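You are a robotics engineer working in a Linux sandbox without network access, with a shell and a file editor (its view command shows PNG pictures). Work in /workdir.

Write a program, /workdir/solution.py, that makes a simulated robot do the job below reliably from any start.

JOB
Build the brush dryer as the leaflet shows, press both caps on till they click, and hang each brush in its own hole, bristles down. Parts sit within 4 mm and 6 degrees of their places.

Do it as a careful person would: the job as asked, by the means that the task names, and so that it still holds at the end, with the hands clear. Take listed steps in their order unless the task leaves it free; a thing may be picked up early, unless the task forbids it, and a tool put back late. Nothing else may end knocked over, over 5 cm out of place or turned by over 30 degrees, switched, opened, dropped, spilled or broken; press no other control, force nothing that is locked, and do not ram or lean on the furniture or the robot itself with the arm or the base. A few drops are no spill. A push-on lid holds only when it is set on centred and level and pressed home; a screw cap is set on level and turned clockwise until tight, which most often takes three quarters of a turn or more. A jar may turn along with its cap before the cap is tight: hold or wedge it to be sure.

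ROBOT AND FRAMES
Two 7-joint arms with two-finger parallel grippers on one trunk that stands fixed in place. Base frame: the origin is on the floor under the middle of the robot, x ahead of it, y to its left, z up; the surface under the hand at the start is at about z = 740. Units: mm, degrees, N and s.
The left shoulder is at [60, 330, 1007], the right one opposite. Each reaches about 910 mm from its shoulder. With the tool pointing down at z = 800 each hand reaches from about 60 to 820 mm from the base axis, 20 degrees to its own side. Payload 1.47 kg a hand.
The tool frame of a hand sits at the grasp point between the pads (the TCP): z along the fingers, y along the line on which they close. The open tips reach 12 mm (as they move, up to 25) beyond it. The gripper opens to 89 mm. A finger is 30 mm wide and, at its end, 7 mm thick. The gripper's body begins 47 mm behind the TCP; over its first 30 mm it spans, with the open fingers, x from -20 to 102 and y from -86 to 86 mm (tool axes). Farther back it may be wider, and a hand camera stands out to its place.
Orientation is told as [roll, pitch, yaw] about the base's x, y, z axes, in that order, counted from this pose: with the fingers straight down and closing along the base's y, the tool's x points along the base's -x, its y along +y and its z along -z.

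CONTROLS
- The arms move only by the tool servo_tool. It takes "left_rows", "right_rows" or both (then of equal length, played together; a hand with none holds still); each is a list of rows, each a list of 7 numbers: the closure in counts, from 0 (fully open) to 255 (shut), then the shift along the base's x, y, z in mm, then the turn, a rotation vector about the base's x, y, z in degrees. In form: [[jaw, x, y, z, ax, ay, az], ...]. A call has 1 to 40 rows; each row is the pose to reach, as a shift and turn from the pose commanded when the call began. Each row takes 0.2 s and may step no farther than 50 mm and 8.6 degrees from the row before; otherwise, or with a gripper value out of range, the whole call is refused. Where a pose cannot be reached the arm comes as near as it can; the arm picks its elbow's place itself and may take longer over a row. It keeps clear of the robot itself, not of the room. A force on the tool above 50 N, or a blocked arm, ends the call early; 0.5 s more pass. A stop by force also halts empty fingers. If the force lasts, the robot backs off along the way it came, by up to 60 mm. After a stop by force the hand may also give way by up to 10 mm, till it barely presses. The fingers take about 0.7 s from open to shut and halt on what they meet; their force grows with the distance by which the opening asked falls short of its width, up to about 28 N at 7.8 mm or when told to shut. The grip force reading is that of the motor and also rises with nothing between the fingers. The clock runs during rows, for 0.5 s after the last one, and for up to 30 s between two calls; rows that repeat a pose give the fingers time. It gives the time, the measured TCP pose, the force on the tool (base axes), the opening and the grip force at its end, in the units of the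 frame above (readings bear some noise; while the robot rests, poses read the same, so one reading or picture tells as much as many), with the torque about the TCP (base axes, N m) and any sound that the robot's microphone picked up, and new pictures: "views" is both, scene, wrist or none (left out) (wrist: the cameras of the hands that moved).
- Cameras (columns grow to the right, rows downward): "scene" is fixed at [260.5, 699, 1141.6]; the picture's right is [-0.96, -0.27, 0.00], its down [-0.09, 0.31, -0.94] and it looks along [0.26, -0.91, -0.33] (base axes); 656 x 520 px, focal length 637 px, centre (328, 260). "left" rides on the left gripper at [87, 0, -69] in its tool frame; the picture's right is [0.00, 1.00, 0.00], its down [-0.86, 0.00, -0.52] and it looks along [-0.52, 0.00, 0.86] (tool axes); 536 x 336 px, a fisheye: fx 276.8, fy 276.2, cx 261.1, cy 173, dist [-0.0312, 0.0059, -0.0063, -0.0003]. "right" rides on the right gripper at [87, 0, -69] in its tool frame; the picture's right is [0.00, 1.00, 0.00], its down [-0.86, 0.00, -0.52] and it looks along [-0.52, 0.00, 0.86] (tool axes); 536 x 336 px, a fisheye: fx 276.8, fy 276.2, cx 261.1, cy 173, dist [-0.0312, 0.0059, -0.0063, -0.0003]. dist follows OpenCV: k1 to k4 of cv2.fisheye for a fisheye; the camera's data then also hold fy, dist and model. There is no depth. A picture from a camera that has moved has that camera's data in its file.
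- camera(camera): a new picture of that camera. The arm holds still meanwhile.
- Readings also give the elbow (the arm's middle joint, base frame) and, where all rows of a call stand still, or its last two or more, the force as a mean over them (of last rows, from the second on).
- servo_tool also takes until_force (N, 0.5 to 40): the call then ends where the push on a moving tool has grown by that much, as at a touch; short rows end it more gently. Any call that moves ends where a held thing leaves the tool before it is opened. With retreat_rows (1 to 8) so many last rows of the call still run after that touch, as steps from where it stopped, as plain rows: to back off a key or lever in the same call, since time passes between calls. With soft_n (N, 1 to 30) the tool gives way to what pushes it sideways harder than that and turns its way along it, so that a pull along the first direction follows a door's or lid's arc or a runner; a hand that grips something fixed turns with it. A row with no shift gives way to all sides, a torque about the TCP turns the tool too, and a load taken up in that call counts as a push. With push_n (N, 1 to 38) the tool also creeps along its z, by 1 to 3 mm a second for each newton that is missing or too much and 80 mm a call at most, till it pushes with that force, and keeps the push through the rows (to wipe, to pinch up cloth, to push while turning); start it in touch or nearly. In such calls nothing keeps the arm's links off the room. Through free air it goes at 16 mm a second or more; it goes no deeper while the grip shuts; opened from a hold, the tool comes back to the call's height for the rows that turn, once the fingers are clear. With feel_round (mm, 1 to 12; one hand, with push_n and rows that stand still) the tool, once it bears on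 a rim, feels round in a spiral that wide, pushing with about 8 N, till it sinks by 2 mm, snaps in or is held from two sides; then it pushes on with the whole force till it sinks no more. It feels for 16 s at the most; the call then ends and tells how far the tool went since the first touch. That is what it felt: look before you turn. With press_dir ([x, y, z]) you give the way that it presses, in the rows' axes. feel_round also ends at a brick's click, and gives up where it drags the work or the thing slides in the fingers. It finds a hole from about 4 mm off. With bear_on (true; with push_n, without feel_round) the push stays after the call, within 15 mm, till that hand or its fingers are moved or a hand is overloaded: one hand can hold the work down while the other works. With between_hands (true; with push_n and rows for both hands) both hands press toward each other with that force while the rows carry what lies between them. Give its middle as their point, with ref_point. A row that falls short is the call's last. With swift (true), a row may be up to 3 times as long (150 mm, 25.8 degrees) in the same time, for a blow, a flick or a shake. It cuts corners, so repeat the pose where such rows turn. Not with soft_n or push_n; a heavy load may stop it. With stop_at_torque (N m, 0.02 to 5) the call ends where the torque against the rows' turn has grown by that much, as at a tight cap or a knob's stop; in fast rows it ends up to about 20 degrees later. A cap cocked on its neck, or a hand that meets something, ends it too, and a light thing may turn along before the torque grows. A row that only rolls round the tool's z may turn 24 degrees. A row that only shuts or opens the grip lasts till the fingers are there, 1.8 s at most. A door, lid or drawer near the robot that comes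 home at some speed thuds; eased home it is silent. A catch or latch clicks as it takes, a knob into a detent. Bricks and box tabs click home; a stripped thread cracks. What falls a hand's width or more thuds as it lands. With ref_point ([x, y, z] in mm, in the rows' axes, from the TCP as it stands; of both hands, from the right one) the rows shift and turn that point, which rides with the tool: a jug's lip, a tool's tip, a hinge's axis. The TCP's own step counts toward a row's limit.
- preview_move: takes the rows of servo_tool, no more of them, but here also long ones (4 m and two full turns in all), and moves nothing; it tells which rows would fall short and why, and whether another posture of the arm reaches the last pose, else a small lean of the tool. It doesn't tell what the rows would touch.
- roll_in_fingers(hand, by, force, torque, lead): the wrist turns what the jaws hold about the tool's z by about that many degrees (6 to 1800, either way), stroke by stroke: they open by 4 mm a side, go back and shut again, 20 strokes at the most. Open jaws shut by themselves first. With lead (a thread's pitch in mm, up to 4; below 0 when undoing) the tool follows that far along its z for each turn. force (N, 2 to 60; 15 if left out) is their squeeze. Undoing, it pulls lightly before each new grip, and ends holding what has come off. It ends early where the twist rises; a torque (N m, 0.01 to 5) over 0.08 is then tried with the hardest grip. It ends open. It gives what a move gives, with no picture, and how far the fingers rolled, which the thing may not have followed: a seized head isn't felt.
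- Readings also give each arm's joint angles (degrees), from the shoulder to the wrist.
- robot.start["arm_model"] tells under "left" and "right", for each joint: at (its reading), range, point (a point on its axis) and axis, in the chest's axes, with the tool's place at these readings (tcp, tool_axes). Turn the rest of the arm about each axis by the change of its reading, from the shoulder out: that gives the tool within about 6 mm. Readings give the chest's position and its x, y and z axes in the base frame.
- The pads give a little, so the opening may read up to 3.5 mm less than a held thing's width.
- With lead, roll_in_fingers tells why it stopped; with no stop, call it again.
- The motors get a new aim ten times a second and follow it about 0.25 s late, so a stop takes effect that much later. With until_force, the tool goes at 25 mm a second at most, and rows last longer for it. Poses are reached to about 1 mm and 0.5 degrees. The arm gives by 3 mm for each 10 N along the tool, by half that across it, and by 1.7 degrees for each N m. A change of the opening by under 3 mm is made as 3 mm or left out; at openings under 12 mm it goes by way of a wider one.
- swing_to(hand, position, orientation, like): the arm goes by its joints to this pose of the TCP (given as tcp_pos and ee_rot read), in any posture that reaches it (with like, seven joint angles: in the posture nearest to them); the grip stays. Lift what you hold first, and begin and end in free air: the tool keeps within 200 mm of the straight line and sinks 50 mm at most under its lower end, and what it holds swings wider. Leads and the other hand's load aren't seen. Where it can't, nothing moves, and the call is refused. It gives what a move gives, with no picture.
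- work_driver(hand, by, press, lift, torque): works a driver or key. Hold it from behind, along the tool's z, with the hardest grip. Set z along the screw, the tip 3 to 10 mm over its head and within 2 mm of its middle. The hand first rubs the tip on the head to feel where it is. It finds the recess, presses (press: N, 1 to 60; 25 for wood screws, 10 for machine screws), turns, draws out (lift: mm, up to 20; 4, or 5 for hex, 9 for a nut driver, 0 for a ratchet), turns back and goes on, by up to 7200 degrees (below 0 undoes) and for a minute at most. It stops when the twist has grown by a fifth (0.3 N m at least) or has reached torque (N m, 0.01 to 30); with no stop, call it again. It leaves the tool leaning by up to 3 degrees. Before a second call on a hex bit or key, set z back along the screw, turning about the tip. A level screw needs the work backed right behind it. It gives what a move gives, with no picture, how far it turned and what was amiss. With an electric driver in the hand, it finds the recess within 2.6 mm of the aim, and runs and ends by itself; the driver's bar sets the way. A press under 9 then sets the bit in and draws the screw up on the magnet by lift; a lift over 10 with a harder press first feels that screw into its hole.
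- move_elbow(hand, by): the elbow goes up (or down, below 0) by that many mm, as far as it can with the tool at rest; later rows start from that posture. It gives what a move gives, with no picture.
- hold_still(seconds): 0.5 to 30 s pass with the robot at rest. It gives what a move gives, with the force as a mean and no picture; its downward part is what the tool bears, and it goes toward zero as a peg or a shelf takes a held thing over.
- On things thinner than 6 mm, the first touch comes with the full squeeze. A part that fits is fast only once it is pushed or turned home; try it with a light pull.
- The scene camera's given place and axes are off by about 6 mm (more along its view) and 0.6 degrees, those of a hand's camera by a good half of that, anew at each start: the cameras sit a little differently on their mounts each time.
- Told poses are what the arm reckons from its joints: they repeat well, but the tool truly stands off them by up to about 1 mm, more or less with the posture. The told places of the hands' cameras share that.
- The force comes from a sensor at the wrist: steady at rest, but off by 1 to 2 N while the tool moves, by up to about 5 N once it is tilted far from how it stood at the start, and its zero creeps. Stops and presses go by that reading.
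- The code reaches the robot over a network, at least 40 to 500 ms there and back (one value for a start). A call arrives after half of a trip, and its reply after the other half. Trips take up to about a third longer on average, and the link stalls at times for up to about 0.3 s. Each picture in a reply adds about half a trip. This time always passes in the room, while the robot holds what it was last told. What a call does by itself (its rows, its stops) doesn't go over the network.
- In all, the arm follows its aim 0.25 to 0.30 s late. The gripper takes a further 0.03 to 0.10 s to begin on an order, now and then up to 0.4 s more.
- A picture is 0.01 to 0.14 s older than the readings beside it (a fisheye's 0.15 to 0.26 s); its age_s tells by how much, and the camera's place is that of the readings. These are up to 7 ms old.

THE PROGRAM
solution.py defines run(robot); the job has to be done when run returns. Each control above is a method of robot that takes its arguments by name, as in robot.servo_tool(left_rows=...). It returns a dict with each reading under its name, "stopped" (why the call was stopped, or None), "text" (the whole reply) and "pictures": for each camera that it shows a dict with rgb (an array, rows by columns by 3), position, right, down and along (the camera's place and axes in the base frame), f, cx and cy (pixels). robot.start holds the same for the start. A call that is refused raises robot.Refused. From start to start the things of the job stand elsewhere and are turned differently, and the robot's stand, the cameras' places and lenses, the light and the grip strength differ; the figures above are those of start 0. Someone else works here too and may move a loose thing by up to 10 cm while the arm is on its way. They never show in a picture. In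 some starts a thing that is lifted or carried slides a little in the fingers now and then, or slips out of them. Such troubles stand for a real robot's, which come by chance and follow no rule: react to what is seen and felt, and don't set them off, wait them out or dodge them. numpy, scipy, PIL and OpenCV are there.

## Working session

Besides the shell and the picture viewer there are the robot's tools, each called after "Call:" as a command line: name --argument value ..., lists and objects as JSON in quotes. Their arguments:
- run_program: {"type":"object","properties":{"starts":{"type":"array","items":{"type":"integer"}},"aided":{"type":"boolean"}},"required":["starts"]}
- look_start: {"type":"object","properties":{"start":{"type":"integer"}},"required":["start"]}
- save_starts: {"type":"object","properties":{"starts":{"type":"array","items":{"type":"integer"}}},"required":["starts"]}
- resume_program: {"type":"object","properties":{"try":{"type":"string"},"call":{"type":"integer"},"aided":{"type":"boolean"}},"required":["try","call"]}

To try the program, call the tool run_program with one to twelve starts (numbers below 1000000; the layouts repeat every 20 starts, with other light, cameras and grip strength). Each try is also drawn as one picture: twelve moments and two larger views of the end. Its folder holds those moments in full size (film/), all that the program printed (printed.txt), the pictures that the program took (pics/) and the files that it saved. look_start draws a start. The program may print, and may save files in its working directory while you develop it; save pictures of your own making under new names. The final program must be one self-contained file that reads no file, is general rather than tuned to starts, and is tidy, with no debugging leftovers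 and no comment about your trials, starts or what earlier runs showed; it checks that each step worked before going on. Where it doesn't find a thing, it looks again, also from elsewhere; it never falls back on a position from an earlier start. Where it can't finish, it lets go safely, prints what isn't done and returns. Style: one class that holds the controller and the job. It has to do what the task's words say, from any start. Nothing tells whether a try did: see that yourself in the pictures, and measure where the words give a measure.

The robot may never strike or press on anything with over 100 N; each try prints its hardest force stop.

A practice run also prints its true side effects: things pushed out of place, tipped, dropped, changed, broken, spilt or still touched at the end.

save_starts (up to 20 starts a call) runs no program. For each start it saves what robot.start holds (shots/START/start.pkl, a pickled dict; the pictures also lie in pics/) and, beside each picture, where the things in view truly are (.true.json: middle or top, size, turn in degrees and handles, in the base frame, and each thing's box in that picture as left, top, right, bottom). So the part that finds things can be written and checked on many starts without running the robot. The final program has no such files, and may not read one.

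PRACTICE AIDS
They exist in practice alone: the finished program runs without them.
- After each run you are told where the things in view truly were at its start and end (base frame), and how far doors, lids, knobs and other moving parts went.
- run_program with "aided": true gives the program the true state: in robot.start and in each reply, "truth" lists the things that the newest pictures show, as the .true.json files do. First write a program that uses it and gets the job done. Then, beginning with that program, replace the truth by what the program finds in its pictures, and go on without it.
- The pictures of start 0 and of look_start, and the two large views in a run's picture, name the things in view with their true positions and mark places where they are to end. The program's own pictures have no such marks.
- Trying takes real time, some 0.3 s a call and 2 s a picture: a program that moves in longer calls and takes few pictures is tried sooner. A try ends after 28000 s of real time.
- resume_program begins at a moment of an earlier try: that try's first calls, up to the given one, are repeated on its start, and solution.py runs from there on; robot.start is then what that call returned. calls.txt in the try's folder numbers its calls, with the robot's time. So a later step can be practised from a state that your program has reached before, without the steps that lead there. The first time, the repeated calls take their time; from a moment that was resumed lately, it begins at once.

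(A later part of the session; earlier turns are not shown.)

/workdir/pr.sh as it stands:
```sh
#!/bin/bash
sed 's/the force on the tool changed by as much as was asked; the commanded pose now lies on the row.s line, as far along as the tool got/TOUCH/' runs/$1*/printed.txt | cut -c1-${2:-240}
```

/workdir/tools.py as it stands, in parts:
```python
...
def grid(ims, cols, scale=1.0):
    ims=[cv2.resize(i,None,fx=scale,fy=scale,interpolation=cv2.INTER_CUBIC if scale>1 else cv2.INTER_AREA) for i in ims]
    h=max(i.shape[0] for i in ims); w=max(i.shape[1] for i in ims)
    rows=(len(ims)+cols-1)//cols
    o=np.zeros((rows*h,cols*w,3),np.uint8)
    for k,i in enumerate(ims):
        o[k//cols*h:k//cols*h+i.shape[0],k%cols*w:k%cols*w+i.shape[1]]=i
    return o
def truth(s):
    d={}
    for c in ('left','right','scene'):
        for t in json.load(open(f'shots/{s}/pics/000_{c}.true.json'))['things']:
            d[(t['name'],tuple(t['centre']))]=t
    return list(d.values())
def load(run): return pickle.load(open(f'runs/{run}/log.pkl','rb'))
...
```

```bash
cd /workdir && python3 -c "
from tools import *
for s in range(20):
    T=truth(s)
    b=[t for t in T if 'board' in t['name']][0]['centre']
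    print(s,b,[(t['centre'],t.get('yaw'),t.get('tilt'),t.get('size')) for t in T if 'cap' in t['name']], [ (t['name'],t.get('tilt')) for t in T if t.get('tilt') and 'cap' not in t['name']])
print(truth(2))
"
```

```text
0 [518.0, -55.0, 756.0] [([395.0, 151.0, 756.0], 178.0, 0, [19.0, 19.0, 17.0]), ([421.0, -187.0, 756.0], -95.0, 0, [19.0, 19.0, 17.0])] [('pink blush brush', 90), ('black buffing brush', 90), ('teal contour brush', 90), ('red concealer brush', 90), ('purple blending brush', 90), ('yellow liner brush', 90)]
1 [468.0, -55.0, 756.0] [([289.0, -123.0, 749.0], 106.0, 0, [19.0, 19.0, 17.0]), ([282.0, -167.0, 749.0], 150.0, 0, [19.0, 19.0, 17.0])] [('pink blush brush', 90), ('black buffing brush', 90), ('teal contour brush', 90), ('red concealer brush', 90), ('purple blending brush', 90), ('yellow liner brush', 90)]
2 [568.0, 45.0, 756.0] [([404.0, -124.0, 749.0], -84.0, 0, [19.0, 19.0, 17.0]), ([409.0, 244.0, 749.0], 92.0, 90, [19.0, 19.0, 17.0])] [('pink blush brush', 90), ('black buffing brush', 90), ('teal contour brush', 90), ('red concealer brush', 90), ('purple blending brush', 90), ('yellow liner brush', 90)]
3 [568.0, -5.0, 756.0] [([549.0, 318.0, 749.0], -1.0, 0, [19.0, 19.0, 17.0]), ([528.0, -311.0, 749.0], -175.0, 0, [19.0, 19.0, 17.0])] [('pink blush brush', 90), ('black buffing brush', 90), ('teal contour brush', 90), ('red concealer brush', 90), ('purple blending brush', 90), ('yellow liner brush', 90)]
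4 [468.0, -55.0, 756.0] [([345.0, -92.0, 756.0], 93.0, 0, [19.0, 19.0, 17.0]), ([304.0, -14.0, 749.0], -116.0, 0, [19.0, 19.0, 17.0])] [('pink blush brush', 90), ('black buffing brush', 90), ('teal contour brush', 90), ('red concealer brush', 90), ('purple blending brush', 90), ('yellow liner brush', 90)]
5 [618.0, -105.0, 756.0] [([453.0, -253.0, 749.0], -105.0, 0, [19.0, 19.0, 17.0]), ([482.0, 66.0, 756.0], 40.0, 0, [19.0, 19.0, 17.0])] [('pink blush brush', 90), ('black buffing brush', 90), ('teal contour brush', 90), ('red concealer brush', 90), ('purple blending brush', 90), ('yellow liner brush', 90)]
6 [518.0, 45.0, 756.0] [([480.0, 345.0, 749.0], -25.0, 0, [19.0, 19.0, 17.0]), ([416.0, -278.0, 749.0], 34.0, 0, [19.0, 19.0, 17.0])] [('pink blush brush', 90), ('black buffing brush', 90), ('teal contour brush', 90), ('red concealer brush', 90), ('purple blending brush', 90), ('yellow liner brush', 90)]
7 [418.0, 95.0, 756.0] [([262.0, 110.0, 749.0], 108.0, 0, [19.0, 19.0, 17.0]), ([252.0, 43.0, 749.0], 129.0, 0, [19.0, 19.0, 17.0])] [('pink blush brush', 90), ('black buffing brush', 90), ('teal contour brush', 90), ('red concealer brush', 90), ('purple blending brush', 90), ('yellow liner brush', 90)]
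8 [518.0, -55.0, 756.0] [([538.0, 258.0, 749.0], -168.0, 0, [19.0, 19.0, 17.0]), ([355.0, -175.0, 749.0], 41.0, 0, [19.0, 19.0, 17.0])] [('pink blush brush', 90), ('black buffing brush', 90), ('teal contour brush', 90), ('red concealer brush', 90), ('purple blending brush', 90), ('yellow liner brush', 90)]
9 [568.0, 45.0, 756.0] [([410.0, 265.0, 749.0], -89.0, 90, [19.0, 19.0, 17.0]), ([447.0, -97.0, 756.0], 75.0, 0, [19.0, 19.0, 17.0])] [('pink blush brush', 90), ('black buffing brush', 90), ('teal contour brush', 90), ('red concealer brush', 90), ('purple blending brush', 90), ('yellow liner brush', 90)]
10 [568.0, -5.0, 756.0] [([403.0, 135.0, 749.0], 27.0, 0, [19.0, 19.0, 17.0]), ([409.0, 91.0, 749.0], -96.0, 0, [19.0, 19.0, 17.0])] [('pink blush brush', 90), ('black buffing brush', 90), ('teal contour brush', 90), ('red concealer brush', 90), ('purple blending brush', 90), ('yellow liner brush', 90)]
11 [468.0, -55.0, 756.0] [([455.0, 261.0, 749.0], 76.0, 0, [19.0, 19.0, 17.0]), ([300.0, -48.0, 749.0], -136.0, 0, [19.0, 19.0, 17.0])] [('pink blush brush', 90), ('black buffing brush', 90), ('teal contour brush', 90), ('red concealer brush', 90), ('purple blending brush', 90), ('yellow liner brush', 90)]
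12 [518.0, -55.0, 756.0] [([486.0, 303.0, 749.0], 89.0, 0, [19.0, 19.0, 17.0]), ([419.0, -26.0, 756.0], 66.0, 0, [19.0, 19.0, 17.0])] [('pink blush brush', 90), ('black buffing brush', 90), ('teal contour brush', 90), ('red concealer brush', 90), ('purple blending brush', 90), ('yellow liner brush', 90)]
13 [518.0, 95.0, 756.0] [([351.0, 170.0, 749.0], 117.0, 0, [19.0, 19.0, 17.0]), ([348.0, 62.0, 749.0], 92.0, 0, [19.0, 19.0, 17.0])] [('pink blush brush', 90), ('black buffing brush', 90), ('teal contour brush', 90), ('red concealer brush', 90), ('purple blending brush', 90), ('yellow liner brush', 90)]
14 [468.0, -55.0, 756.0] [([284.0, -78.0, 749.0], 50.0, 0, [19.0, 19.0, 17.0]), ([363.0, -179.0, 756.0], 78.0, 0, [19.0, 19.0, 17.0])] [('pink blush brush', 90), ('black buffing brush', 90), ('teal contour brush', 90), ('red concealer brush', 90), ('purple blending brush', 90), ('yellow liner brush', 90)]
15 [468.0, -5.0, 756.0] [([380.0, -130.0, 756.0], -102.0, 0, [19.0, 19.0, 17.0]), ([393.0, -356.0, 749.0], 37.0, 0, [19.0, 19.0, 17.0])] [('pink blush brush', 90), ('black buffing brush', 90), ('teal contour brush', 90), ('red concealer brush', 90), ('purple blending brush', 90), ('yellow liner brush', 90)]
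16 [518.0, 45.0, 756.0] [([388.0, -128.0, 756.0], 133.0, 0, [19.0, 19.0, 17.0]), ([494.0, -300.0, 749.0], -117.0, 0, [19.0, 19.0, 17.0])] [('pink blush brush', 90), ('black buffing brush', 90), ('teal contour brush', 90), ('red concealer brush', 90), ('purple blending brush', 90), ('yellow liner brush', 90)]
17 [468.0, -5.0, 756.0] [([299.0, -90.0, 749.0], 111.0, 0, [19.0, 19.0, 17.0]), ([382.0, 115.0, 756.0], -86.0, 0, [19.0, 19.0, 17.0])] [('pink blush brush', 90), ('black buffing brush', 90), ('teal contour brush', 90), ('red concealer brush', 90), ('purple blending brush', 90), ('yellow liner brush', 90)]
18 [468.0, -5.0, 756.0] [([335.0, 213.0, 756.0], 120.0, 0, [19.0, 19.0, 17.0]), ([313.0, -207.0, 749.0], -90.0, 90, [19.0, 19.0, 17.0])] [('pink blush brush', 90), ('black buffing brush', 90), ('teal contour brush', 90), ('red concealer brush', 90), ('purple blending brush', 90), ('yellow liner brush', 90)]
19 [568.0, 45.0, 756.0] [([409.0, 109.0, 749.0], -171.0, 0, [19.0, 19.0, 17.0]), ([514.0, -274.0, 749.0], 2.0, 0, [19.0, 19.0, 17.0])] [('pink blush brush', 90), ('black buffing brush', 90), ('teal contour brush', 90), ('red concealer brush', 90), ('purple blending brush', 90), ('yellow liner brush', 90)]
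[{'name': 'brush rail', 'centre': [530.0, 45.0, 765.0], 'size': [264.0, 30.0, 14.0], 'yaw': -90.0, 'tilt': 0, 'foot_top_z': [758.0, 772.0], 'box': [218, 274, 357, 376]}, {'name': 'square post', 'centre': [464.0, 130.0, 802.0], 'size': [16.0, 16.0, 109.0], 'yaw': -90.0, 'tilt': 0, 'foot_top_z': [748.0, 857.0], 'box': [287, 296, 307, 376]}, {'name': 'square post', 'centre': [464.0, -40.0, 802.0], 'size': [16.0, 16.0, 109.0], 'yaw': -90.0, 'tilt': 0, 'foot_top_z': [748.0, 857.0], 'box': [363, 244, 381, 314]}, {'name': 'pink blush brush', 'centre': [550.0, -162.0, 769.0], 'size': [23.0, 23.0, 168.0], 'yaw': -90.0, 'tilt': 90, 'foot_top_z': [757.0, 782.0], 'box': [316, 239, 412, 273]}, {'name': 'black buffing brush', 'centre': [553.0, 296.0, 768.0], 'size': [21.0, 21.0, 162.0], 'yaw': -90.0, 'tilt': 90, 'foot_top_z': [757.0, 780.0], 'box': [80, 380, 194, 444]}, {'name': 'teal contour brush', 'centre': [552.0, 212.0, 767.0], 'size': [19.0, 19.0, 164.0], 'yaw': -90.0, 'tilt': 90, 'foot_top_z': [757.0, 778.0], 'box': [140, 347, 249, 401]}, {'name': 'red concealer brush', 'centre': [555.0, -204.0, 766.0], 'size': [17.0, 17.0, 159.0], 'yaw': -90.0, 'tilt': 90, 'foot_top_z': [757.0, 776.0], 'box': [332, 234, 419, 262]}, {'name': 'purple blending brush', 'centre': [554.0, 254.0, 765.0], 'size': [15.0, 15.0, 160.0], 'yaw': -90.0, 'tilt': 90, 'foot_top_z': [757.0, 774.0], 'box': [113, 366, 220, 421]}, {'name': 'yellow liner brush', 'centre': [558.0, -120.0, 764.0], 'size': [13.0, 13.0, 153.0], 'yaw': -90.0, 'tilt': 90, 'foot_top_z': [757.0, 772.0], 'box': [303, 254, 389, 282]}, {'name': 'post cap', 'centre': [404.0, -124.0, 749.0], 'size': [19.0, 19.0, 17.0], 'yaw': -84.0, 'tilt': 0, 'foot_top_z': [740.0, 757.0], 'box': [430, 296, 444, 312]}, {'name': 'post cap', 'centre': [409.0, 244.0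, 749.0], 'size': [19.0, 19.0, 17.0], 'yaw': 92.0, 'tilt': 90, 'foot_top_z': [736.0, 762.0], 'box': [263, 438, 287, 461]}, {'name': 'green work board', 'centre': [568.0, 45.0, 756.0], 'size': [560.0, 280.0, 31.0], 'yaw': -90.0, 'tilt': 0, 'foot_top_z': [740.0, 771.0], 'box': [30, 233, 451, 495]}, {'name': 'dryer foot', 'centre': [623.0, 45.0, 761.0], 'size': [270.0, 76.0, 26.0], 'yaw': -90.0, 'tilt': 0, 'foot_top_z': [748.0, 774.0], 'box': [149, 258, 319, 363]}, {'name': 'dryer leaflet', 'centre': [858.0, 36.0, 873.0], 'size': [420.0, 193.0, 265.0], 'yaw': -95.0, 'tilt': 0, 'foot_top_z': [740.0, 1005.0], 'box': [0, 83, 267, 349]}]
```

```bash
cd /workdir && ./pr.sh 011_start5 200 | grep -v -e glide -e swing | head -60; echo ======; ./pr.sh 011_start9 200 | grep -v -e glide -e swing | head -75
```

```text
at post t 12.5 [514.7, -20.5, 821.8] err [ 0.3 -0.5 -0.2] [-0.1 -0.1 -0. ] F [0.1, 0.1, 0.2] T [-0.02, 0.01, 0.01] gap 40.0 0.1
grip t 14.5 [514.6, -20.3, 822.2] err [ 0.2 -0.3  0.2] [-0.1 -0.1 -0. ] F [0.2, 0.2, 1.8] T [-0.07, -0.03, 0.0] gap 15.9 28.1
   truth [('square post', [514.0, -20.0, 848.0], -90.0, 0), ('square post', [514.0, -190.0, 802.0], -90.0, 0), ('post cap', [453.0, -253.0, 749.0], -105.0, 0), ('post cap', [482.0, 66.0, 756.0], 40.0,
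above t 19.6 [673.7, 13.2, 851.6] err [ 0.3  0.2 -0.4] [ 0.  -0.1  0. ] F [-0.1, 0.2, -0.4] T [-0.03, -0.02, 0.01] gap 15.9 27.6
   truth [('square post', [673.0, 13.0, 832.0], -90.0, 0), ('square post', [514.0, -190.0, 802.0], -90.0, 0), ('post cap', [453.0, -253.0, 749.0], -105.0, 0), ('post cap', [482.0, 66.0, 756.0], 40.0, 
     >> stopped in row 15 (left hand): TOUCH
ins t 23.8 [673.8, 13.0, 828.5] err [0.4 0.  0. ] [-0.  -0.1  0. ] F [0.0, 0.2, 0.7] T [0.01, 0.04, 0.01] gap 15.9 28.1
     >> stopped in row 7 (left hand): TOUCH
ins2 t 25.9 [674.0, 13.0, 828.5] err [0.6 0.  0. ] [-0.  -0.1  0. ] F [0.1, 0.3, 0.2] T [-0.04, -0.01, 0.01] gap 15.9 27.5
   truth [('square post', [673.0, 13.0, 808.0], -90.0, 0), ('square post', [514.0, -190.0, 802.0], -90.0, 0), ('post cap', [453.0, -253.0, 749.0], -105.0, 0), ('post cap', [482.0, 66.0, 756.0], 40.0, 
at post t 37.4 [514.1, -190.0, 821.9] err [-0.3  0.  -0.1] [-0.1 -0.3 -0.1] F [0.2, -0.2, -0.2] T [0.04, 0.04, 0.01] gap 40.0 0.1
grip t 40.2 [514.1, -190.1, 822.0] err [-0.3 -0.1  0. ] [-0.1 -0.3 -0.1] F [0.2, -0.2, 0.1] T [0.03, 0.04, 0.0] gap 15.9 27.7
   truth [('square post', [673.0, 13.0, 808.0], -90.0, 0), ('square post', [514.0, -190.0, 848.0], -90.0, 0), ('post cap', [453.0, -253.0, 749.0], -105.0, 0), ('post cap', [482.0, 66.0, 756.0], 40.0, 
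above t 45.4 [673.8, -222.7, 851.3] err [ 0.4  0.3 -0.7] [-0.1 -0.3 -0.1] F [-0.1, -0.5, -0.2] T [0.07, -0.03, 0.01] gap 15.9 28.4
   truth [('square post', [673.0, 13.0, 808.0], -90.0, 0), ('square post', [673.0, -222.0, 832.0], -90.0, 0), ('post cap', [453.0, -253.0, 749.0], -105.0, 0), ('post cap', [482.0, 66.0, 756.0], 40.0, 
     >> stopped in row 15 (right hand): TOUCH
ins t 49.8 [673.5, -222.8, 827.8] err [0.1 0.2 0. ] [-0.1 -0.3 -0.1] F [0.0, -0.2, -0.2] T [0.04, 0.0, 0.0] gap 15.9 27.9
     >> stopped in row 6 (right hand): TOUCH
ins2 t 51.8 [673.7, -222.8, 827.8] err [0.3 0.2 0. ] [-0.1 -0.3 -0.1] F [-0.1, -0.4, 0.1] T [0.06, 0.02, 0.0] gap 15.9 27.9
   truth [('square post', [674.0, 13.0, 808.0], -90.0, 0), ('square post', [674.0, -222.0, 808.0], -90.0, 0), ('post cap', [453.0, -253.0, 749.0], -105.0, 0), ('post cap', [482.0, 66.0, 756.0], 40.0, 
at rail t 65.2 [580.4, -105.2, 778.4] err [ 0.  -0.2  0.4] [-0.2  0.3 -0. ] F [0.4, 0.4, -0.1] T [-0.05, 0.06, 0.01] gap 46.8 0.0
grip t 67.0 [580.3, -105.2, 778.4] err [-0.1 -0.2  0.4] [-0.2  0.3  0.1] F [0.2, 0.3, -0.2] T [-0.04, 0.05, 0.0] gap 30.0 28.0
   truth [('brush rail', [580.0, -105.0, 890.0], -90.0, 0)]
     >> left hand out of reach, approached as far as the arm can: row 2 (row 2: the arm is stretched; short by 21.0 mm and 0.0 degrees)
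     >> left hand out of reach, approached as far as the arm can: row 1 (row 1: the arm is stretched; short by 4.0 mm and 0.0 degrees)
above t 71.6 [622.1, -104.1, 902.6] err [0. 0. 0.] [0. 0. 0.] F [0.1, 0.3, -0.5] T [-0.03, 0.01, 0.0] gap 30.0 27.5
   truth [('brush rail', [622.0, -104.0, 889.0], -90.0, 0)]
ins t 77.3 [622.1, -103.5, 857.4] err [ 0.   0.6 -0.2] [0.1 0.  0. ] F [0.4, 0.2, -0.5] T [-0.04, 0.06, 0.01] gap 30.0 28.1
     >> left hand out of reach, approached as far as the arm can: row 2 (row 2: the arm is stretched; short by 28.0 mm and 0.0 degrees)
   truth [('brush rail', [622.0, -103.0, 761.0], -90.0, 25)]
at cap t 90.4 [482.1, 66.9, 776.7] err [0.1 0.9 0.2] [-0.1 -0.2 -0.2] F [0.3, 0.1, 0.0] T [-0.02, 0.05, 0.0] gap 40.4 0.1
grip t 93.2 [482.0, 66.1, 776.4] err [ 0.   0.1 -0.1] [-0.1 -0.2 -0.2] F [0.1, 0.2, -0.1] T [-0.03, 0.02, 0.02] gap 18.8 27.6
   truth [('post cap', [453.0, -253.0, 749.0], -105.0, 0), ('post cap', [482.0, 66.0, 896.0], 40.0, 0)]
above t 99.1 [672.8, 13.1, 898.0] err [-0.6  0.1  0. ] [-0.1 -0.2 -0.2] F [0.0, 0.1, 0.1] T [-0.02, -0.01, 0.02] gap 18.8 28.0
   truth [('post cap', [453.0, -253.0, 749.0], -105.0, 0), ('post cap', [673.0, 13.0, 878.0], 40.0, 0)]
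     >> stopped in row 12 (left hand): TOUCH
ins t 102.7 [673.9, 12.9, 882.1] err [ 0.5 -0.1  0. ] [-0.1 -0.2 -0.2] F [0.0, -0.1, 0.4] T [0.03, 0.03, 0.01] gap 18.8 27.8
     >> stopped in row 8 (left hand): TOUCH
on cap t 109.7 [673.5, 13.2, 895.2] err [0.1 0.2 0. ] [-0.1 -0.2 -0.2] F [0.2, -0.1, 0.3] T [0.01, 0.03, 0.02] gap 0.0 22.7
     >> heard: snap
pushed t 114.7 [678.7, 9.2, 893.4] err [0. 0. 0.] [0. 0. 0.] F [-3.9, 1.5, 38.0] T [0.01, 0.27, 0.01] gap 0.0 22.2
   truth [('post cap', [453.0, -253.0, 749.0], -105.0, 0), ('post cap', [674.0, 13.0, 861.0], 40.0, 0)]
at cap t 123.5 [454.4, -253.1, 772.1] err [ 1.4 -0.1  2.6] [ 0.1 -0.3  0. ] F [-0.1, -2.4, 7.7] T [0.29, 0.1, 0.04] gap 40.0 0.1
grip t 125.5 [453.0, -252.9, 768.8] err [ 0.   0.1 -0.7] [-0.2 -0.1 -0. ] F [0.2, -0.1, -0.2] T [0.02, 0.03, 0.0] gap 0.0 22.5
   truth [('post cap', [444.0, -230.0, 749.0], -170.0, 90), ('post cap', [674.0, 13.0, 861.0], 40.0, 0)]
above t 131.4 [673.9, -222.8, 897.4] err [ 0.5  0.2 -0.6] [-0.2 -0.1 -0. ] F [0.1, 0.0, 0.0] T [0.0, 0.01, 0.01] gap 0.0 23.1
   truth [('post cap', [444.0, -230.0, 749.0], -170.0, 90), ('post cap', [674.0, 13.0, 861.0], 40.0, 0)]
     >> stopped in row 10 (right hand): TOUCH
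ins t 134.5 [674.5, -223.2, 886.7] err [ 1.1 -0.2  0. ] [-0.2 -0.1 -0. ] F [0.1, -0.4, 0.5] T [0.07, 0.04, 0.0] gap 0.0 22.1
on cap t 143.4 [673.4, -222.8, 891.2] err [ 0.   0.2 -0.5] [-0.2 -0.1 -0. ] F [0.3, -0.2, -0.2] T [0.03, 0.05, 0.0] gap 0.0 22.2
pushed t 148.4 [681.1, -221.9, 886.3] err [0. 0. 0.] [0. 0. 0.] F [-5.6, -2.4, 37.5] T [-0.08, 0.19, -0.03] gap 0.0 22.1
   truth [('post cap', [444.0, -230.0, 749.0], -170.0, 90), ('post cap', [674.0, 13.0, 861.0], 40.0, 0)]
at pink t 161.3 [629.7, -312.9, 786.5] err [ 0.3 -0.9  1.5] [ 0.   0.3 -0.1] F [-0.2, -0.4, -0.2] T [0.07, -0.04, 0.0] gap 34.0 0.0
grip t 163.9 [629.7, -313.0, 786.8] err [ 0.3 -1.   1.8] [ 0.   0.2 -0.1] F [-0.4, -0.3, 2.0] T [0.05, 0.03, 0.0] gap 22.4 27.4
   truth [('pink blush brush', [621.0, -15.0, 993.0], -91.0, 0)]
above t 175.4 [657.9, -19.8, 969.9] err [ 0.4 -0.9 -0.1] [-0.1  0.2  0. ] F [0.1, -0.1, -0.4] T [0.01, -0.02, 0.02] gap 22.4 27.8
   truth [('pink blush brush', [676.0, -18.0, 941.0], -91.0, 0)]
ins t 182.2 [658.1, -20.0, 888.8] err [ 0.6 -1.1  0.8] [-0.1  0.1  0. ] F [-0.1, -0.1, 0.0] T [0.01, 0.05, 0.02] gap 22.4 27.9
open t 184.2 [658.1, -20.0, 888.9] err [ 0.6 -1.1  0.9] [-0.1  0.1  0. ] F [-0.4, 0.1, 0.1] T [0.01, 0.02, 0.01] gap 30.0 0.1
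at black t 200.5 [629.6, 146.3, 783.2] err [ 0.2  0.3 -0.8] [-0.2 -0.1 -0.1] F [-0.1, -0.1, 0.2] T [0.02, -0.01, 0.02] gap 34.0 0.1
======
at post t 12.8 [464.3, 129.9, 821.7] err [-0.1 -0.1 -0.3] [0.  0.  0.1] F [0.2, -0.2, 0.2] T [0.03, 0.03, 0.0] gap 40.0 0.0
grip t 14.5 [464.4, 130.0, 821.9] err [ 0.   0.  -0.1] [0.  0.  0.1] F [0.1, -0.1, 0.2] T [0.08, -0.01, 0.0] gap 16.0 28.2
   truth [('square post', [464.0, 130.0, 848.0], -90.0, 0), ('square post', [464.0, -40.0, 802.0], -90.0, 0), ('post cap', [410.0, 265.0, 749.0], -89.0, 90), ('post cap', [447.0, -97.0, 756.0], 75.0, 
above t 19.2 [623.5, 163.3, 851.7] err [ 0.1  0.3 -0.3] [0.  0.  0.1] F [0.2, -0.2, 0.1] T [0.04, 0.04, 0.0] gap 16.0 27.5
   truth [('square post', [623.0, 163.0, 833.0], -90.0, 0), ('square post', [464.0, -40.0, 802.0], -90.0, 0), ('post cap', [410.0, 265.0, 749.0], -89.0, 90), ('post cap', [447.0, -97.0, 756.0], 75.0, 
     >> stopped in row 15 (left hand): TOUCH
ins t 23.2 [624.1, 163.6, 827.8] err [0.7 0.6 0. ] [0.  0.  0.1] F [0.4, 0.1, 0.6] T [-0.01, 0.05, 0.0] gap 16.0 27.9
     >> stopped in row 6 (left hand): TOUCH
ins2 t 25.1 [624.2, 163.6, 827.8] err [0.8 0.6 0. ] [0.  0.  0.1] F [-0.1, 0.0, 1.2] T [0.04, 0.07, 0.0] gap 16.0 28.0
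   truth [('square post', [624.0, 163.0, 808.0], -90.0, 0), ('square post', [464.0, -40.0, 802.0], -90.0, 0), ('post cap', [410.0, 265.0, 749.0], -89.0, 90), ('post cap', [447.0, -97.0, 756.0], 75.0, 
at post t 35.5 [464.8, -39.5, 822.9] err [0.4 0.5 0.9] [ 0.2  0.1 -0.2] F [0.0, 0.3, 0.0] T [-0.04, 0.0, 0.01] gap 40.0 0.0
grip t 37.4 [464.5, -39.7, 822.7] err [0.1 0.3 0.7] [ 0.2  0.1 -0.2] F [-0.2, 0.2, -0.2] T [-0.02, -0.03, 0.01] gap 16.0 28.3
   truth [('square post', [624.0, 163.0, 808.0], -90.0, 0), ('square post', [464.0, -40.0, 848.0], -90.0, 0), ('post cap', [410.0, 265.0, 749.0], -89.0, 90), ('post cap', [447.0, -97.0, 756.0], 75.0, 
above t 42.0 [623.4, -72.5, 852.2] err [0.  0.5 0.2] [ 0.2  0.1 -0.2] F [0.0, 0.2, -0.3] T [-0.03, 0.0, 0.0] gap 16.0 28.3
   truth [('square post', [624.0, 163.0, 808.0], -90.0, 0), ('square post', [623.0, -73.0, 832.0], -90.0, 0), ('post cap', [410.0, 265.0, 749.0], -89.0, 90), ('post cap', [447.0, -97.0, 756.0], 75.0, 
     >> stopped in row 15 (right hand): TOUCH
ins t 46.0 [623.9, -72.7, 828.3] err [0.5 0.3 0. ] [ 0.2  0.1 -0.3] F [-0.3, 0.1, 0.3] T [-0.04, -0.03, 0.0] gap 16.0 27.8
     >> stopped in row 7 (right hand): TOUCH
ins2 t 48.1 [624.0, -72.3, 828.2] err [0.6 0.7 0. ] [ 0.2  0.1 -0.3] F [-0.4, 0.0, 0.4] T [-0.03, -0.01, 0.0] gap 16.0 27.9
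   truth [('square post', [624.0, 163.0, 808.0], -90.0, 0), ('square post', [623.0, -73.0, 808.0], -90.0, 0), ('post cap', [410.0, 265.0, 749.0], -89.0, 90), ('post cap', [447.0, -97.0, 756.0], 75.0, 
at rail t 60.3 [530.2, 44.9, 777.5] err [-0.2 -0.1 -0.5] [ 0.1 -0.1  0.1] F [-0.2, -0.2, 0.1] T [0.04, -0.02, 0.0] gap 46.8 0.0
grip t 63.1 [530.1, 45.1, 777.7] err [-0.3  0.1 -0.3] [ 0.2 -0.1  0.1] F [-0.7, 0.3, 0.9] T [0.18, -0.02, 0.06] gap 30.1 27.6
   truth [('brush rail', [530.0, 45.0, 890.0], -90.0, 0)]
above t 67.7 [623.4, 44.7, 888.7] err [ 0.  -0.3 -1.3] [ 0.1 -0.1  0.1] F [0.2, 0.1, -0.7] T [-0.01, 0.02, 0.0] gap 30.1 28.4
   truth [('brush rail', [623.0, 45.0, 876.0], -90.0, 0)]
     >> stopped in row 21 (left hand): TOUCH
ins t 72.8 [623.4, 44.3, 857.5] err [ 0.  -0.7  0. ] [ 0.2 -0.1 -0. ] F [0.4, -0.1, 0.6] T [0.05, 0.08, -0.03] gap 30.1 28.1
   truth [('brush rail', [623.0, 45.0, 845.0], -90.0, 0)]
at cap t 82.6 [409.3, 264.6, 769.1] err [-0.7 -0.4 -0.4] [-0.1 -0.   0.1] F [0.2, -0.6, 0.2] T [0.1, 0.02, 0.0] gap 40.3 0.0
grip t 84.5 [409.3, 264.5, 769.4] err [-0.7 -0.5 -0.1] [-0.1 -0.1  0.1] F [-0.2, -0.4, 0.2] T [0.07, -0.02, 0.0] gap 18.4 28.2
   truth [('post cap', [410.0, 265.0, 890.0], -90.0, 90), ('post cap', [447.0, -97.0, 756.0], 75.0, 0)]
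above t 90.8 [622.7, 163.6, 898.3] err [-0.7  0.6  0.3] [ 0.  -0.1  0.1] F [0.0, -0.2, 0.0] T [0.04, 0.0, 0.0] gap 18.4 27.7
   truth [('post cap', [623.0, 163.0, 878.0], -90.0, 90), ('post cap', [447.0, -97.0, 756.0], 75.0, 0)]
     >> stopped in row 7 (left hand): TOUCH
ins t 93.1 [623.8, 162.9, 892.5] err [ 0.4 -0.1  0. ] [ 0.  -0.1  0.1] F [-0.1, 0.0, 0.9] T [0.04, 0.01, 0.0] gap 18.4 27.7
     >> stopped in row 9 (left hand): TOUCH
on cap t 100.5 [623.9, 162.7, 906.0] err [ 0.5 -0.3  0. ] [ 0.  -0.1  0.1] F [-0.6, -0.2, 1.0] T [0.06, -0.07, 0.0] gap 0.0 21.7
pushed t 105.4 [630.4, 159.1, 905.7] err [0. 0. 0.] [0. 0. 0.] F [-3.4, 0.2, 37.5] T [0.12, 0.12, -0.01] gap 0.0 22.4
   truth [('post cap', [625.0, 133.0, 858.0], 60.0, 146), ('post cap', [447.0, -97.0, 756.0], 75.0, 0)]
at cap t 114.5 [446.4, -97.3, 776.7] err [-0.6 -0.3  0.2] [ 0.1  0.1 -0.2] F [-0.2, 0.2, -0.4] T [-0.04, -0.03, 0.01] gap 40.0 0.0
grip t 117.0 [447.0, -97.0, 777.0] err [0.  0.  0.5] [ 0.1 -0.  -0.3] F [-0.5, -1.7, 2.3] T [-0.02, -0.02, 0.0] gap 18.7 27.8
   truth [('post cap', [625.0, 133.0, 858.0], 60.0, 146), ('post cap', [447.0, -98.0, 896.0], 75.0, 0)]
above t 122.4 [623.5, -72.5, 898.0] err [0.1 0.5 0. ] [ 0.2  0.1 -0.3] F [0.1, 0.1, -0.1] T [-0.02, 0.01, 0.0] gap 18.7 28.1
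   truth [('post cap', [625.0, 133.0, 858.0], 60.0, 146), ('post cap', [624.0, -73.0, 878.0], 75.0, 0)]
     >> stopped in row 11 (right hand): TOUCH
ins t 125.6 [624.3, -72.2, 882.3] err [0.9 0.8 0. ] [ 0.3 -0.1 -0.3] F [-0.2, -0.2, 0.8] T [0.01, 0.0, 0.0] gap 18.7 28.0
     >> stopped in row 10 (right hand): TOUCH
on cap t 133.9 [623.8, -72.5, 894.4] err [0.4 0.5 0. ] [ 0.2  0.1 -0.3] F [-0.5, 0.1, 0.7] T [-0.03, -0.05, 0.0] gap 0.0 21.9
     >> heard: snap
pushed t 138.8 [629.4, -69.1, 892.9] err [0. 0. 0.] [0. 0. 0.] F [-4.6, -2.7, 38.3] T [-0.1, 0.24, 0.03] gap 0.0 22.2
   truth [('post cap', [625.0, 133.0, 858.0], 60.0, 146), ('post cap', [624.0, -73.0, 861.0], 76.0, 0)]
at pink t 150.4 [579.9, -161.4, 784.8] err [ 0.5  0.6 -0.2] [ 0.1  0.2 -0.2] F [-0.2, -0.3, -0.1] T [0.04, -0.03, 0.01] gap 34.0 0.0
grip t 152.1 [580.0, -161.5, 784.9] err [ 0.6  0.5 -0.1] [ 0.1  0.2 -0.2] F [0.0, -0.3, 0.2] T [0.02, -0.03, 0.01] gap 22.3 28.0
   truth [('pink blush brush', [572.0, 134.0, 992.0], -95.0, 2)]
above t 162.3 [608.8, 131.9, 974.3] err [0. 0. 0.] [0. 0. 0.] F [-0.4, -1.3, 5.1] T [0.07, 0.11, 0.22] gap 22.0 28.2
   truth [('pink blush brush', [628.0, 133.0, 945.0], -95.0, 3)]
     >> stopped in row 4 (right hand): TOUCH
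ins t 164.0 [609.1, 131.5, 974.1] err [ 0.3 -0.4  0. ] [ 0.1 -0.1 -0.1] F [-0.8, -1.5, 1.5] T [0.05, 0.17, 0.23] gap 22.0 27.8
open t 165.4 [608.1, 131.4, 973.6] err [-0.7 -0.5 -0.5] [-0.1  0.5  0.2] F [-0.9, -1.5, 0.7] T [0.02, 0.2, 0.2] gap 28.8 0.2
at black t 181.5 [579.3, 295.3, 784.3] err [-0.1 -0.7  0.3] [-0.1 -0.1  0.1] F [-0.2, 0.2, 0.3] T [-0.02, -0.04, -0.01] gap 34.0 0.1
grip t 183.2 [579.3, 295.3, 784.2] err [-0.1 -0.7  0.2] [-0.1 -0.1  0.1] F [-0.2, -0.1, 0.2] T [0.01, -0.03, -0.01] gap 20.3 27.7
   truth [('black buffing brush', [568.0, 99.0, 995.0], -87.0, 0)]
above t 193.9 [608.0, 94.5, 969.8] err [ 0.4 -0.2 -0.2] [-0. -0. -0.] F [-0.7, 1.7, 1.3] T [-0.03, 0.23, -0.28] gap 20.3 27.4
   truth [('black buffing brush', [623.0, 97.0, 943.0], -87.0, 0)]
     >> stopped in row 28 (left hand): TOUCH
ins t 200.7 [608.5, 94.1, 895.6] err [ 0.9 -0.6  0. ] [-0.  -0.4  0.1] F [-0.4, 1.9, 2.0] T [-0.01, 0.18, -0.25] gap 20.3 28.2
open t 202.2 [607.7, 94.0, 895.8] err [ 0.1 -0.7  0.2] [-0.  -0.   0.1] F [-0.7, 1.8, 1.5] T [-0.02, 0.21, -0.29] gap 28.1 0.0
at teal t 218.5 [579.1, 216.5, 782.4] err [-0.3  0.4 -0.1] [0. 0. 0.] F [0.5, -0.2, 0.7] T [0.07, 0.06, -0.02] gap 34.0 0.1
grip t 220.6 [579.2, 216.3, 782.8] err [-0.2  0.2  0.3] [0. 0. 0.] F [0.4, -0.4, 0.9] T [0.07, 0.06, -0.01] gap 18.4 27.9
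   truth [('teal contour brush', [569.0, 65.0, 994.0], -75.0, 0)]
above t 231.5 [607.5, 59.9, 970.1] err [-0.1  0.2  0.1] [ 0.1  0.  -0.1] F [-0.7, 1.5, 1.2] T [-0.02, 0.21, -0.24] gap 18.4 28.1
   truth [('teal contour brush', [623.0, 62.0, 943.0], -75.0, 0)]
     >> stopped in row 28 (left hand): TOUCH
ins t 238.2 [608.6, 59.9, 895.5] err [1.  0.2 0. ] [ 0.  -0.2  0. ] F [-0.7, 2.0, 2.3] T [-0.03, 0.23, -0.28] gap 18.4 28.1
open t 239.7 [608.1, 59.7, 895.7] err [ 0.5 -0.   0.2] [ 0.  -0.  -0.2] F [-0.2, 2.0, 1.6] T [-0.03, 0.21, -0.32] gap 24.8 0.1
```

```bash
cd /workdir
python3 -c "
from tools import *
ims=[]
for s in (0,2,5,7,10,18):
    st=pickle.load(open(f'shots/{s}/start.pkl','rb'))
    for c in ('scene','left','right'):
        im=st['pictures'][c]['rgb'][:,:,::-1]
        ims.append(cv2.resize(im,(536,336)) if c=='scene' else im)
cv2.imwrite('v/a.png',grid(ims,3,0.9))
for s in range(20):
    st=pickle.load(open(f'shots/{s}/start.pkl','rb'))
    p=st['pictures']['scene']; q=st['pictures']['left']
    print(s,np.round(p['position']),np.round(p['along'],2),round(p['f']),st['left_tcp_pos'],st['left_ee_rot'],st['right_tcp_pos'],round(q['f']),st['chest position'])
"
```

```text
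0 [ 260.  699. 1142.] [ 0.26 -0.91 -0.33] 637 [387.6, 54.6, 1094.4] [0.0, 0.0, 0.0] [421.7, -327.8, 1027.7] 277 [-0.0, 0.1, 1006.9]
1 [ 104.  593. 1237.] [ 0.36 -0.81 -0.46] 646 [390.0, 31.9, 1094.1] [0.0, 0.1, 0.0] [456.5, -373.1, 1037.3] 277 [-0.1, 0.0, 1007.0]
2 [  70.  652. 1207.] [ 0.51 -0.75 -0.43] 668 [468.7, 206.6, 989.1] [0.0, 0.0, 0.1] [436.3, -155.7, 1056.6] 277 [-0.1, 0.1, 1006.9]
3 [ 356.  776. 1135.] [ 0.2  -0.92 -0.35] 636 [492.0, 99.4, 1024.0] [0.0, 0.0, 0.0] [372.7, -274.6, 1069.8] 277 [-0.0, 0.0, 1007.0]
4 [ 190.  713. 1131.] [ 0.29 -0.9  -0.32] 622 [495.7, 96.3, 1006.8] [0.0, -0.1, 0.1] [382.7, -259.2, 1083.5] 277 [-0.2, 0.1, 1006.9]
5 [ 159.  552. 1171.] [ 0.46 -0.81 -0.36] 682 [449.1, 111.8, 995.5] [0.0, 0.0, 0.1] [420.3, -329.2, 1041.3] 277 [0.1, -0.2, 1006.9]
6 [ 165. 1060. 1385.] [ 0.25 -0.85 -0.45] 714 [372.6, 123.2, 1083.6] [0.0, -0.1, 0.1] [525.0, -315.5, 988.2] 277 [-0.0, 0.1, 1007.0]
7 [  -2.  797. 1091.] [ 0.52 -0.82 -0.26] 714 [430.8, 246.8, 1080.3] [0.0, 0.0, 0.0] [447.6, -117.6, 1042.4] 277 [-0.0, -0.0, 1007.1]
8 [ -19.  962. 1334.] [ 0.39 -0.84 -0.38] 714 [378.8, 99.5, 1063.1] [0.0, 0.0, 0.1] [381.5, -262.5, 1094.4] 277 [0.1, 0.2, 1007.0]
9 [ 352.  796. 1117.] [ 0.2  -0.93 -0.31] 673 [431.9, 167.3, 1025.9] [0.0, 0.0, 0.1] [403.3, -225.6, 1054.5] 277 [0.1, 0.1, 1007.0]
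10 [  31.  962. 1274.] [ 0.41 -0.85 -0.34] 714 [439.0, 145.5, 1010.0] [0.0, 0.0, 0.0] [422.1, -189.6, 1020.6] 277 [-0.0, -0.1, 1006.8]
11 [ 144.  723. 1069.] [ 0.31 -0.92 -0.25] 692 [389.2, 46.1, 1094.9] [0.0, 0.0, 0.2] [386.0, -255.3, 1094.5] 277 [-0.1, 0.0, 1006.9]
12 [ -72. 1015. 1146.] [ 0.44 -0.87 -0.23] 714 [386.0, 69.9, 1091.1] [0.1, 0.0, 0.1] [404.5, -304.0, 1067.6] 277 [-0.1, 0.0, 1006.9]
13 [  62.  758. 1196.] [ 0.48 -0.79 -0.39] 640 [416.3, 201.9, 1058.8] [-0.1, -0.1, 0.0] [363.1, -146.6, 1092.4] 277 [-0.1, -0.1, 1007.1]
14 [ 304.  721. 1079.] [ 0.16 -0.95 -0.25] 626 [384.5, 71.9, 1053.4] [0.1, 0.1, 0.0] [445.2, -398.1, 1048.8] 277 [-0.1, 0.1, 1007.0]
15 [ 358.  733. 1190.] [ 0.1  -0.91 -0.41] 627 [374.7, 113.4, 1075.5] [0.1, 0.1, -0.1] [392.7, -244.3, 1073.0] 277 [0.1, -0.0, 1007.1]
16 [ 174.  690. 1215.] [ 0.33 -0.83 -0.44] 649 [375.0, 113.3, 1081.7] [0.0, 0.0, 0.1] [413.0, -208.4, 1071.9] 277 [-0.1, -0.1, 1007.3]
17 [ 246.  757. 1146.] [ 0.21 -0.91 -0.36] 640 [430.9, 168.9, 1020.0] [0.0, 0.0, 0.0] [410.5, -213.5, 1084.2] 277 [0.1, -0.1, 1007.0]
18 [  90.  634. 1237.] [ 0.41 -0.78 -0.47] 686 [451.6, 101.2, 1052.8] [0.0, 0.0, -0.1] [538.0, -317.7, 993.0] 277 [0.0, 0.0, 1007.0]
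19 [ 347.  765. 1145.] [ 0.2  -0.92 -0.35] 665 [420.4, 194.4, 1012.7] [0.0, 0.0, 0.1] [429.1, -173.3, 1042.2] 277 [-0.0, -0.1, 1007.0]
```

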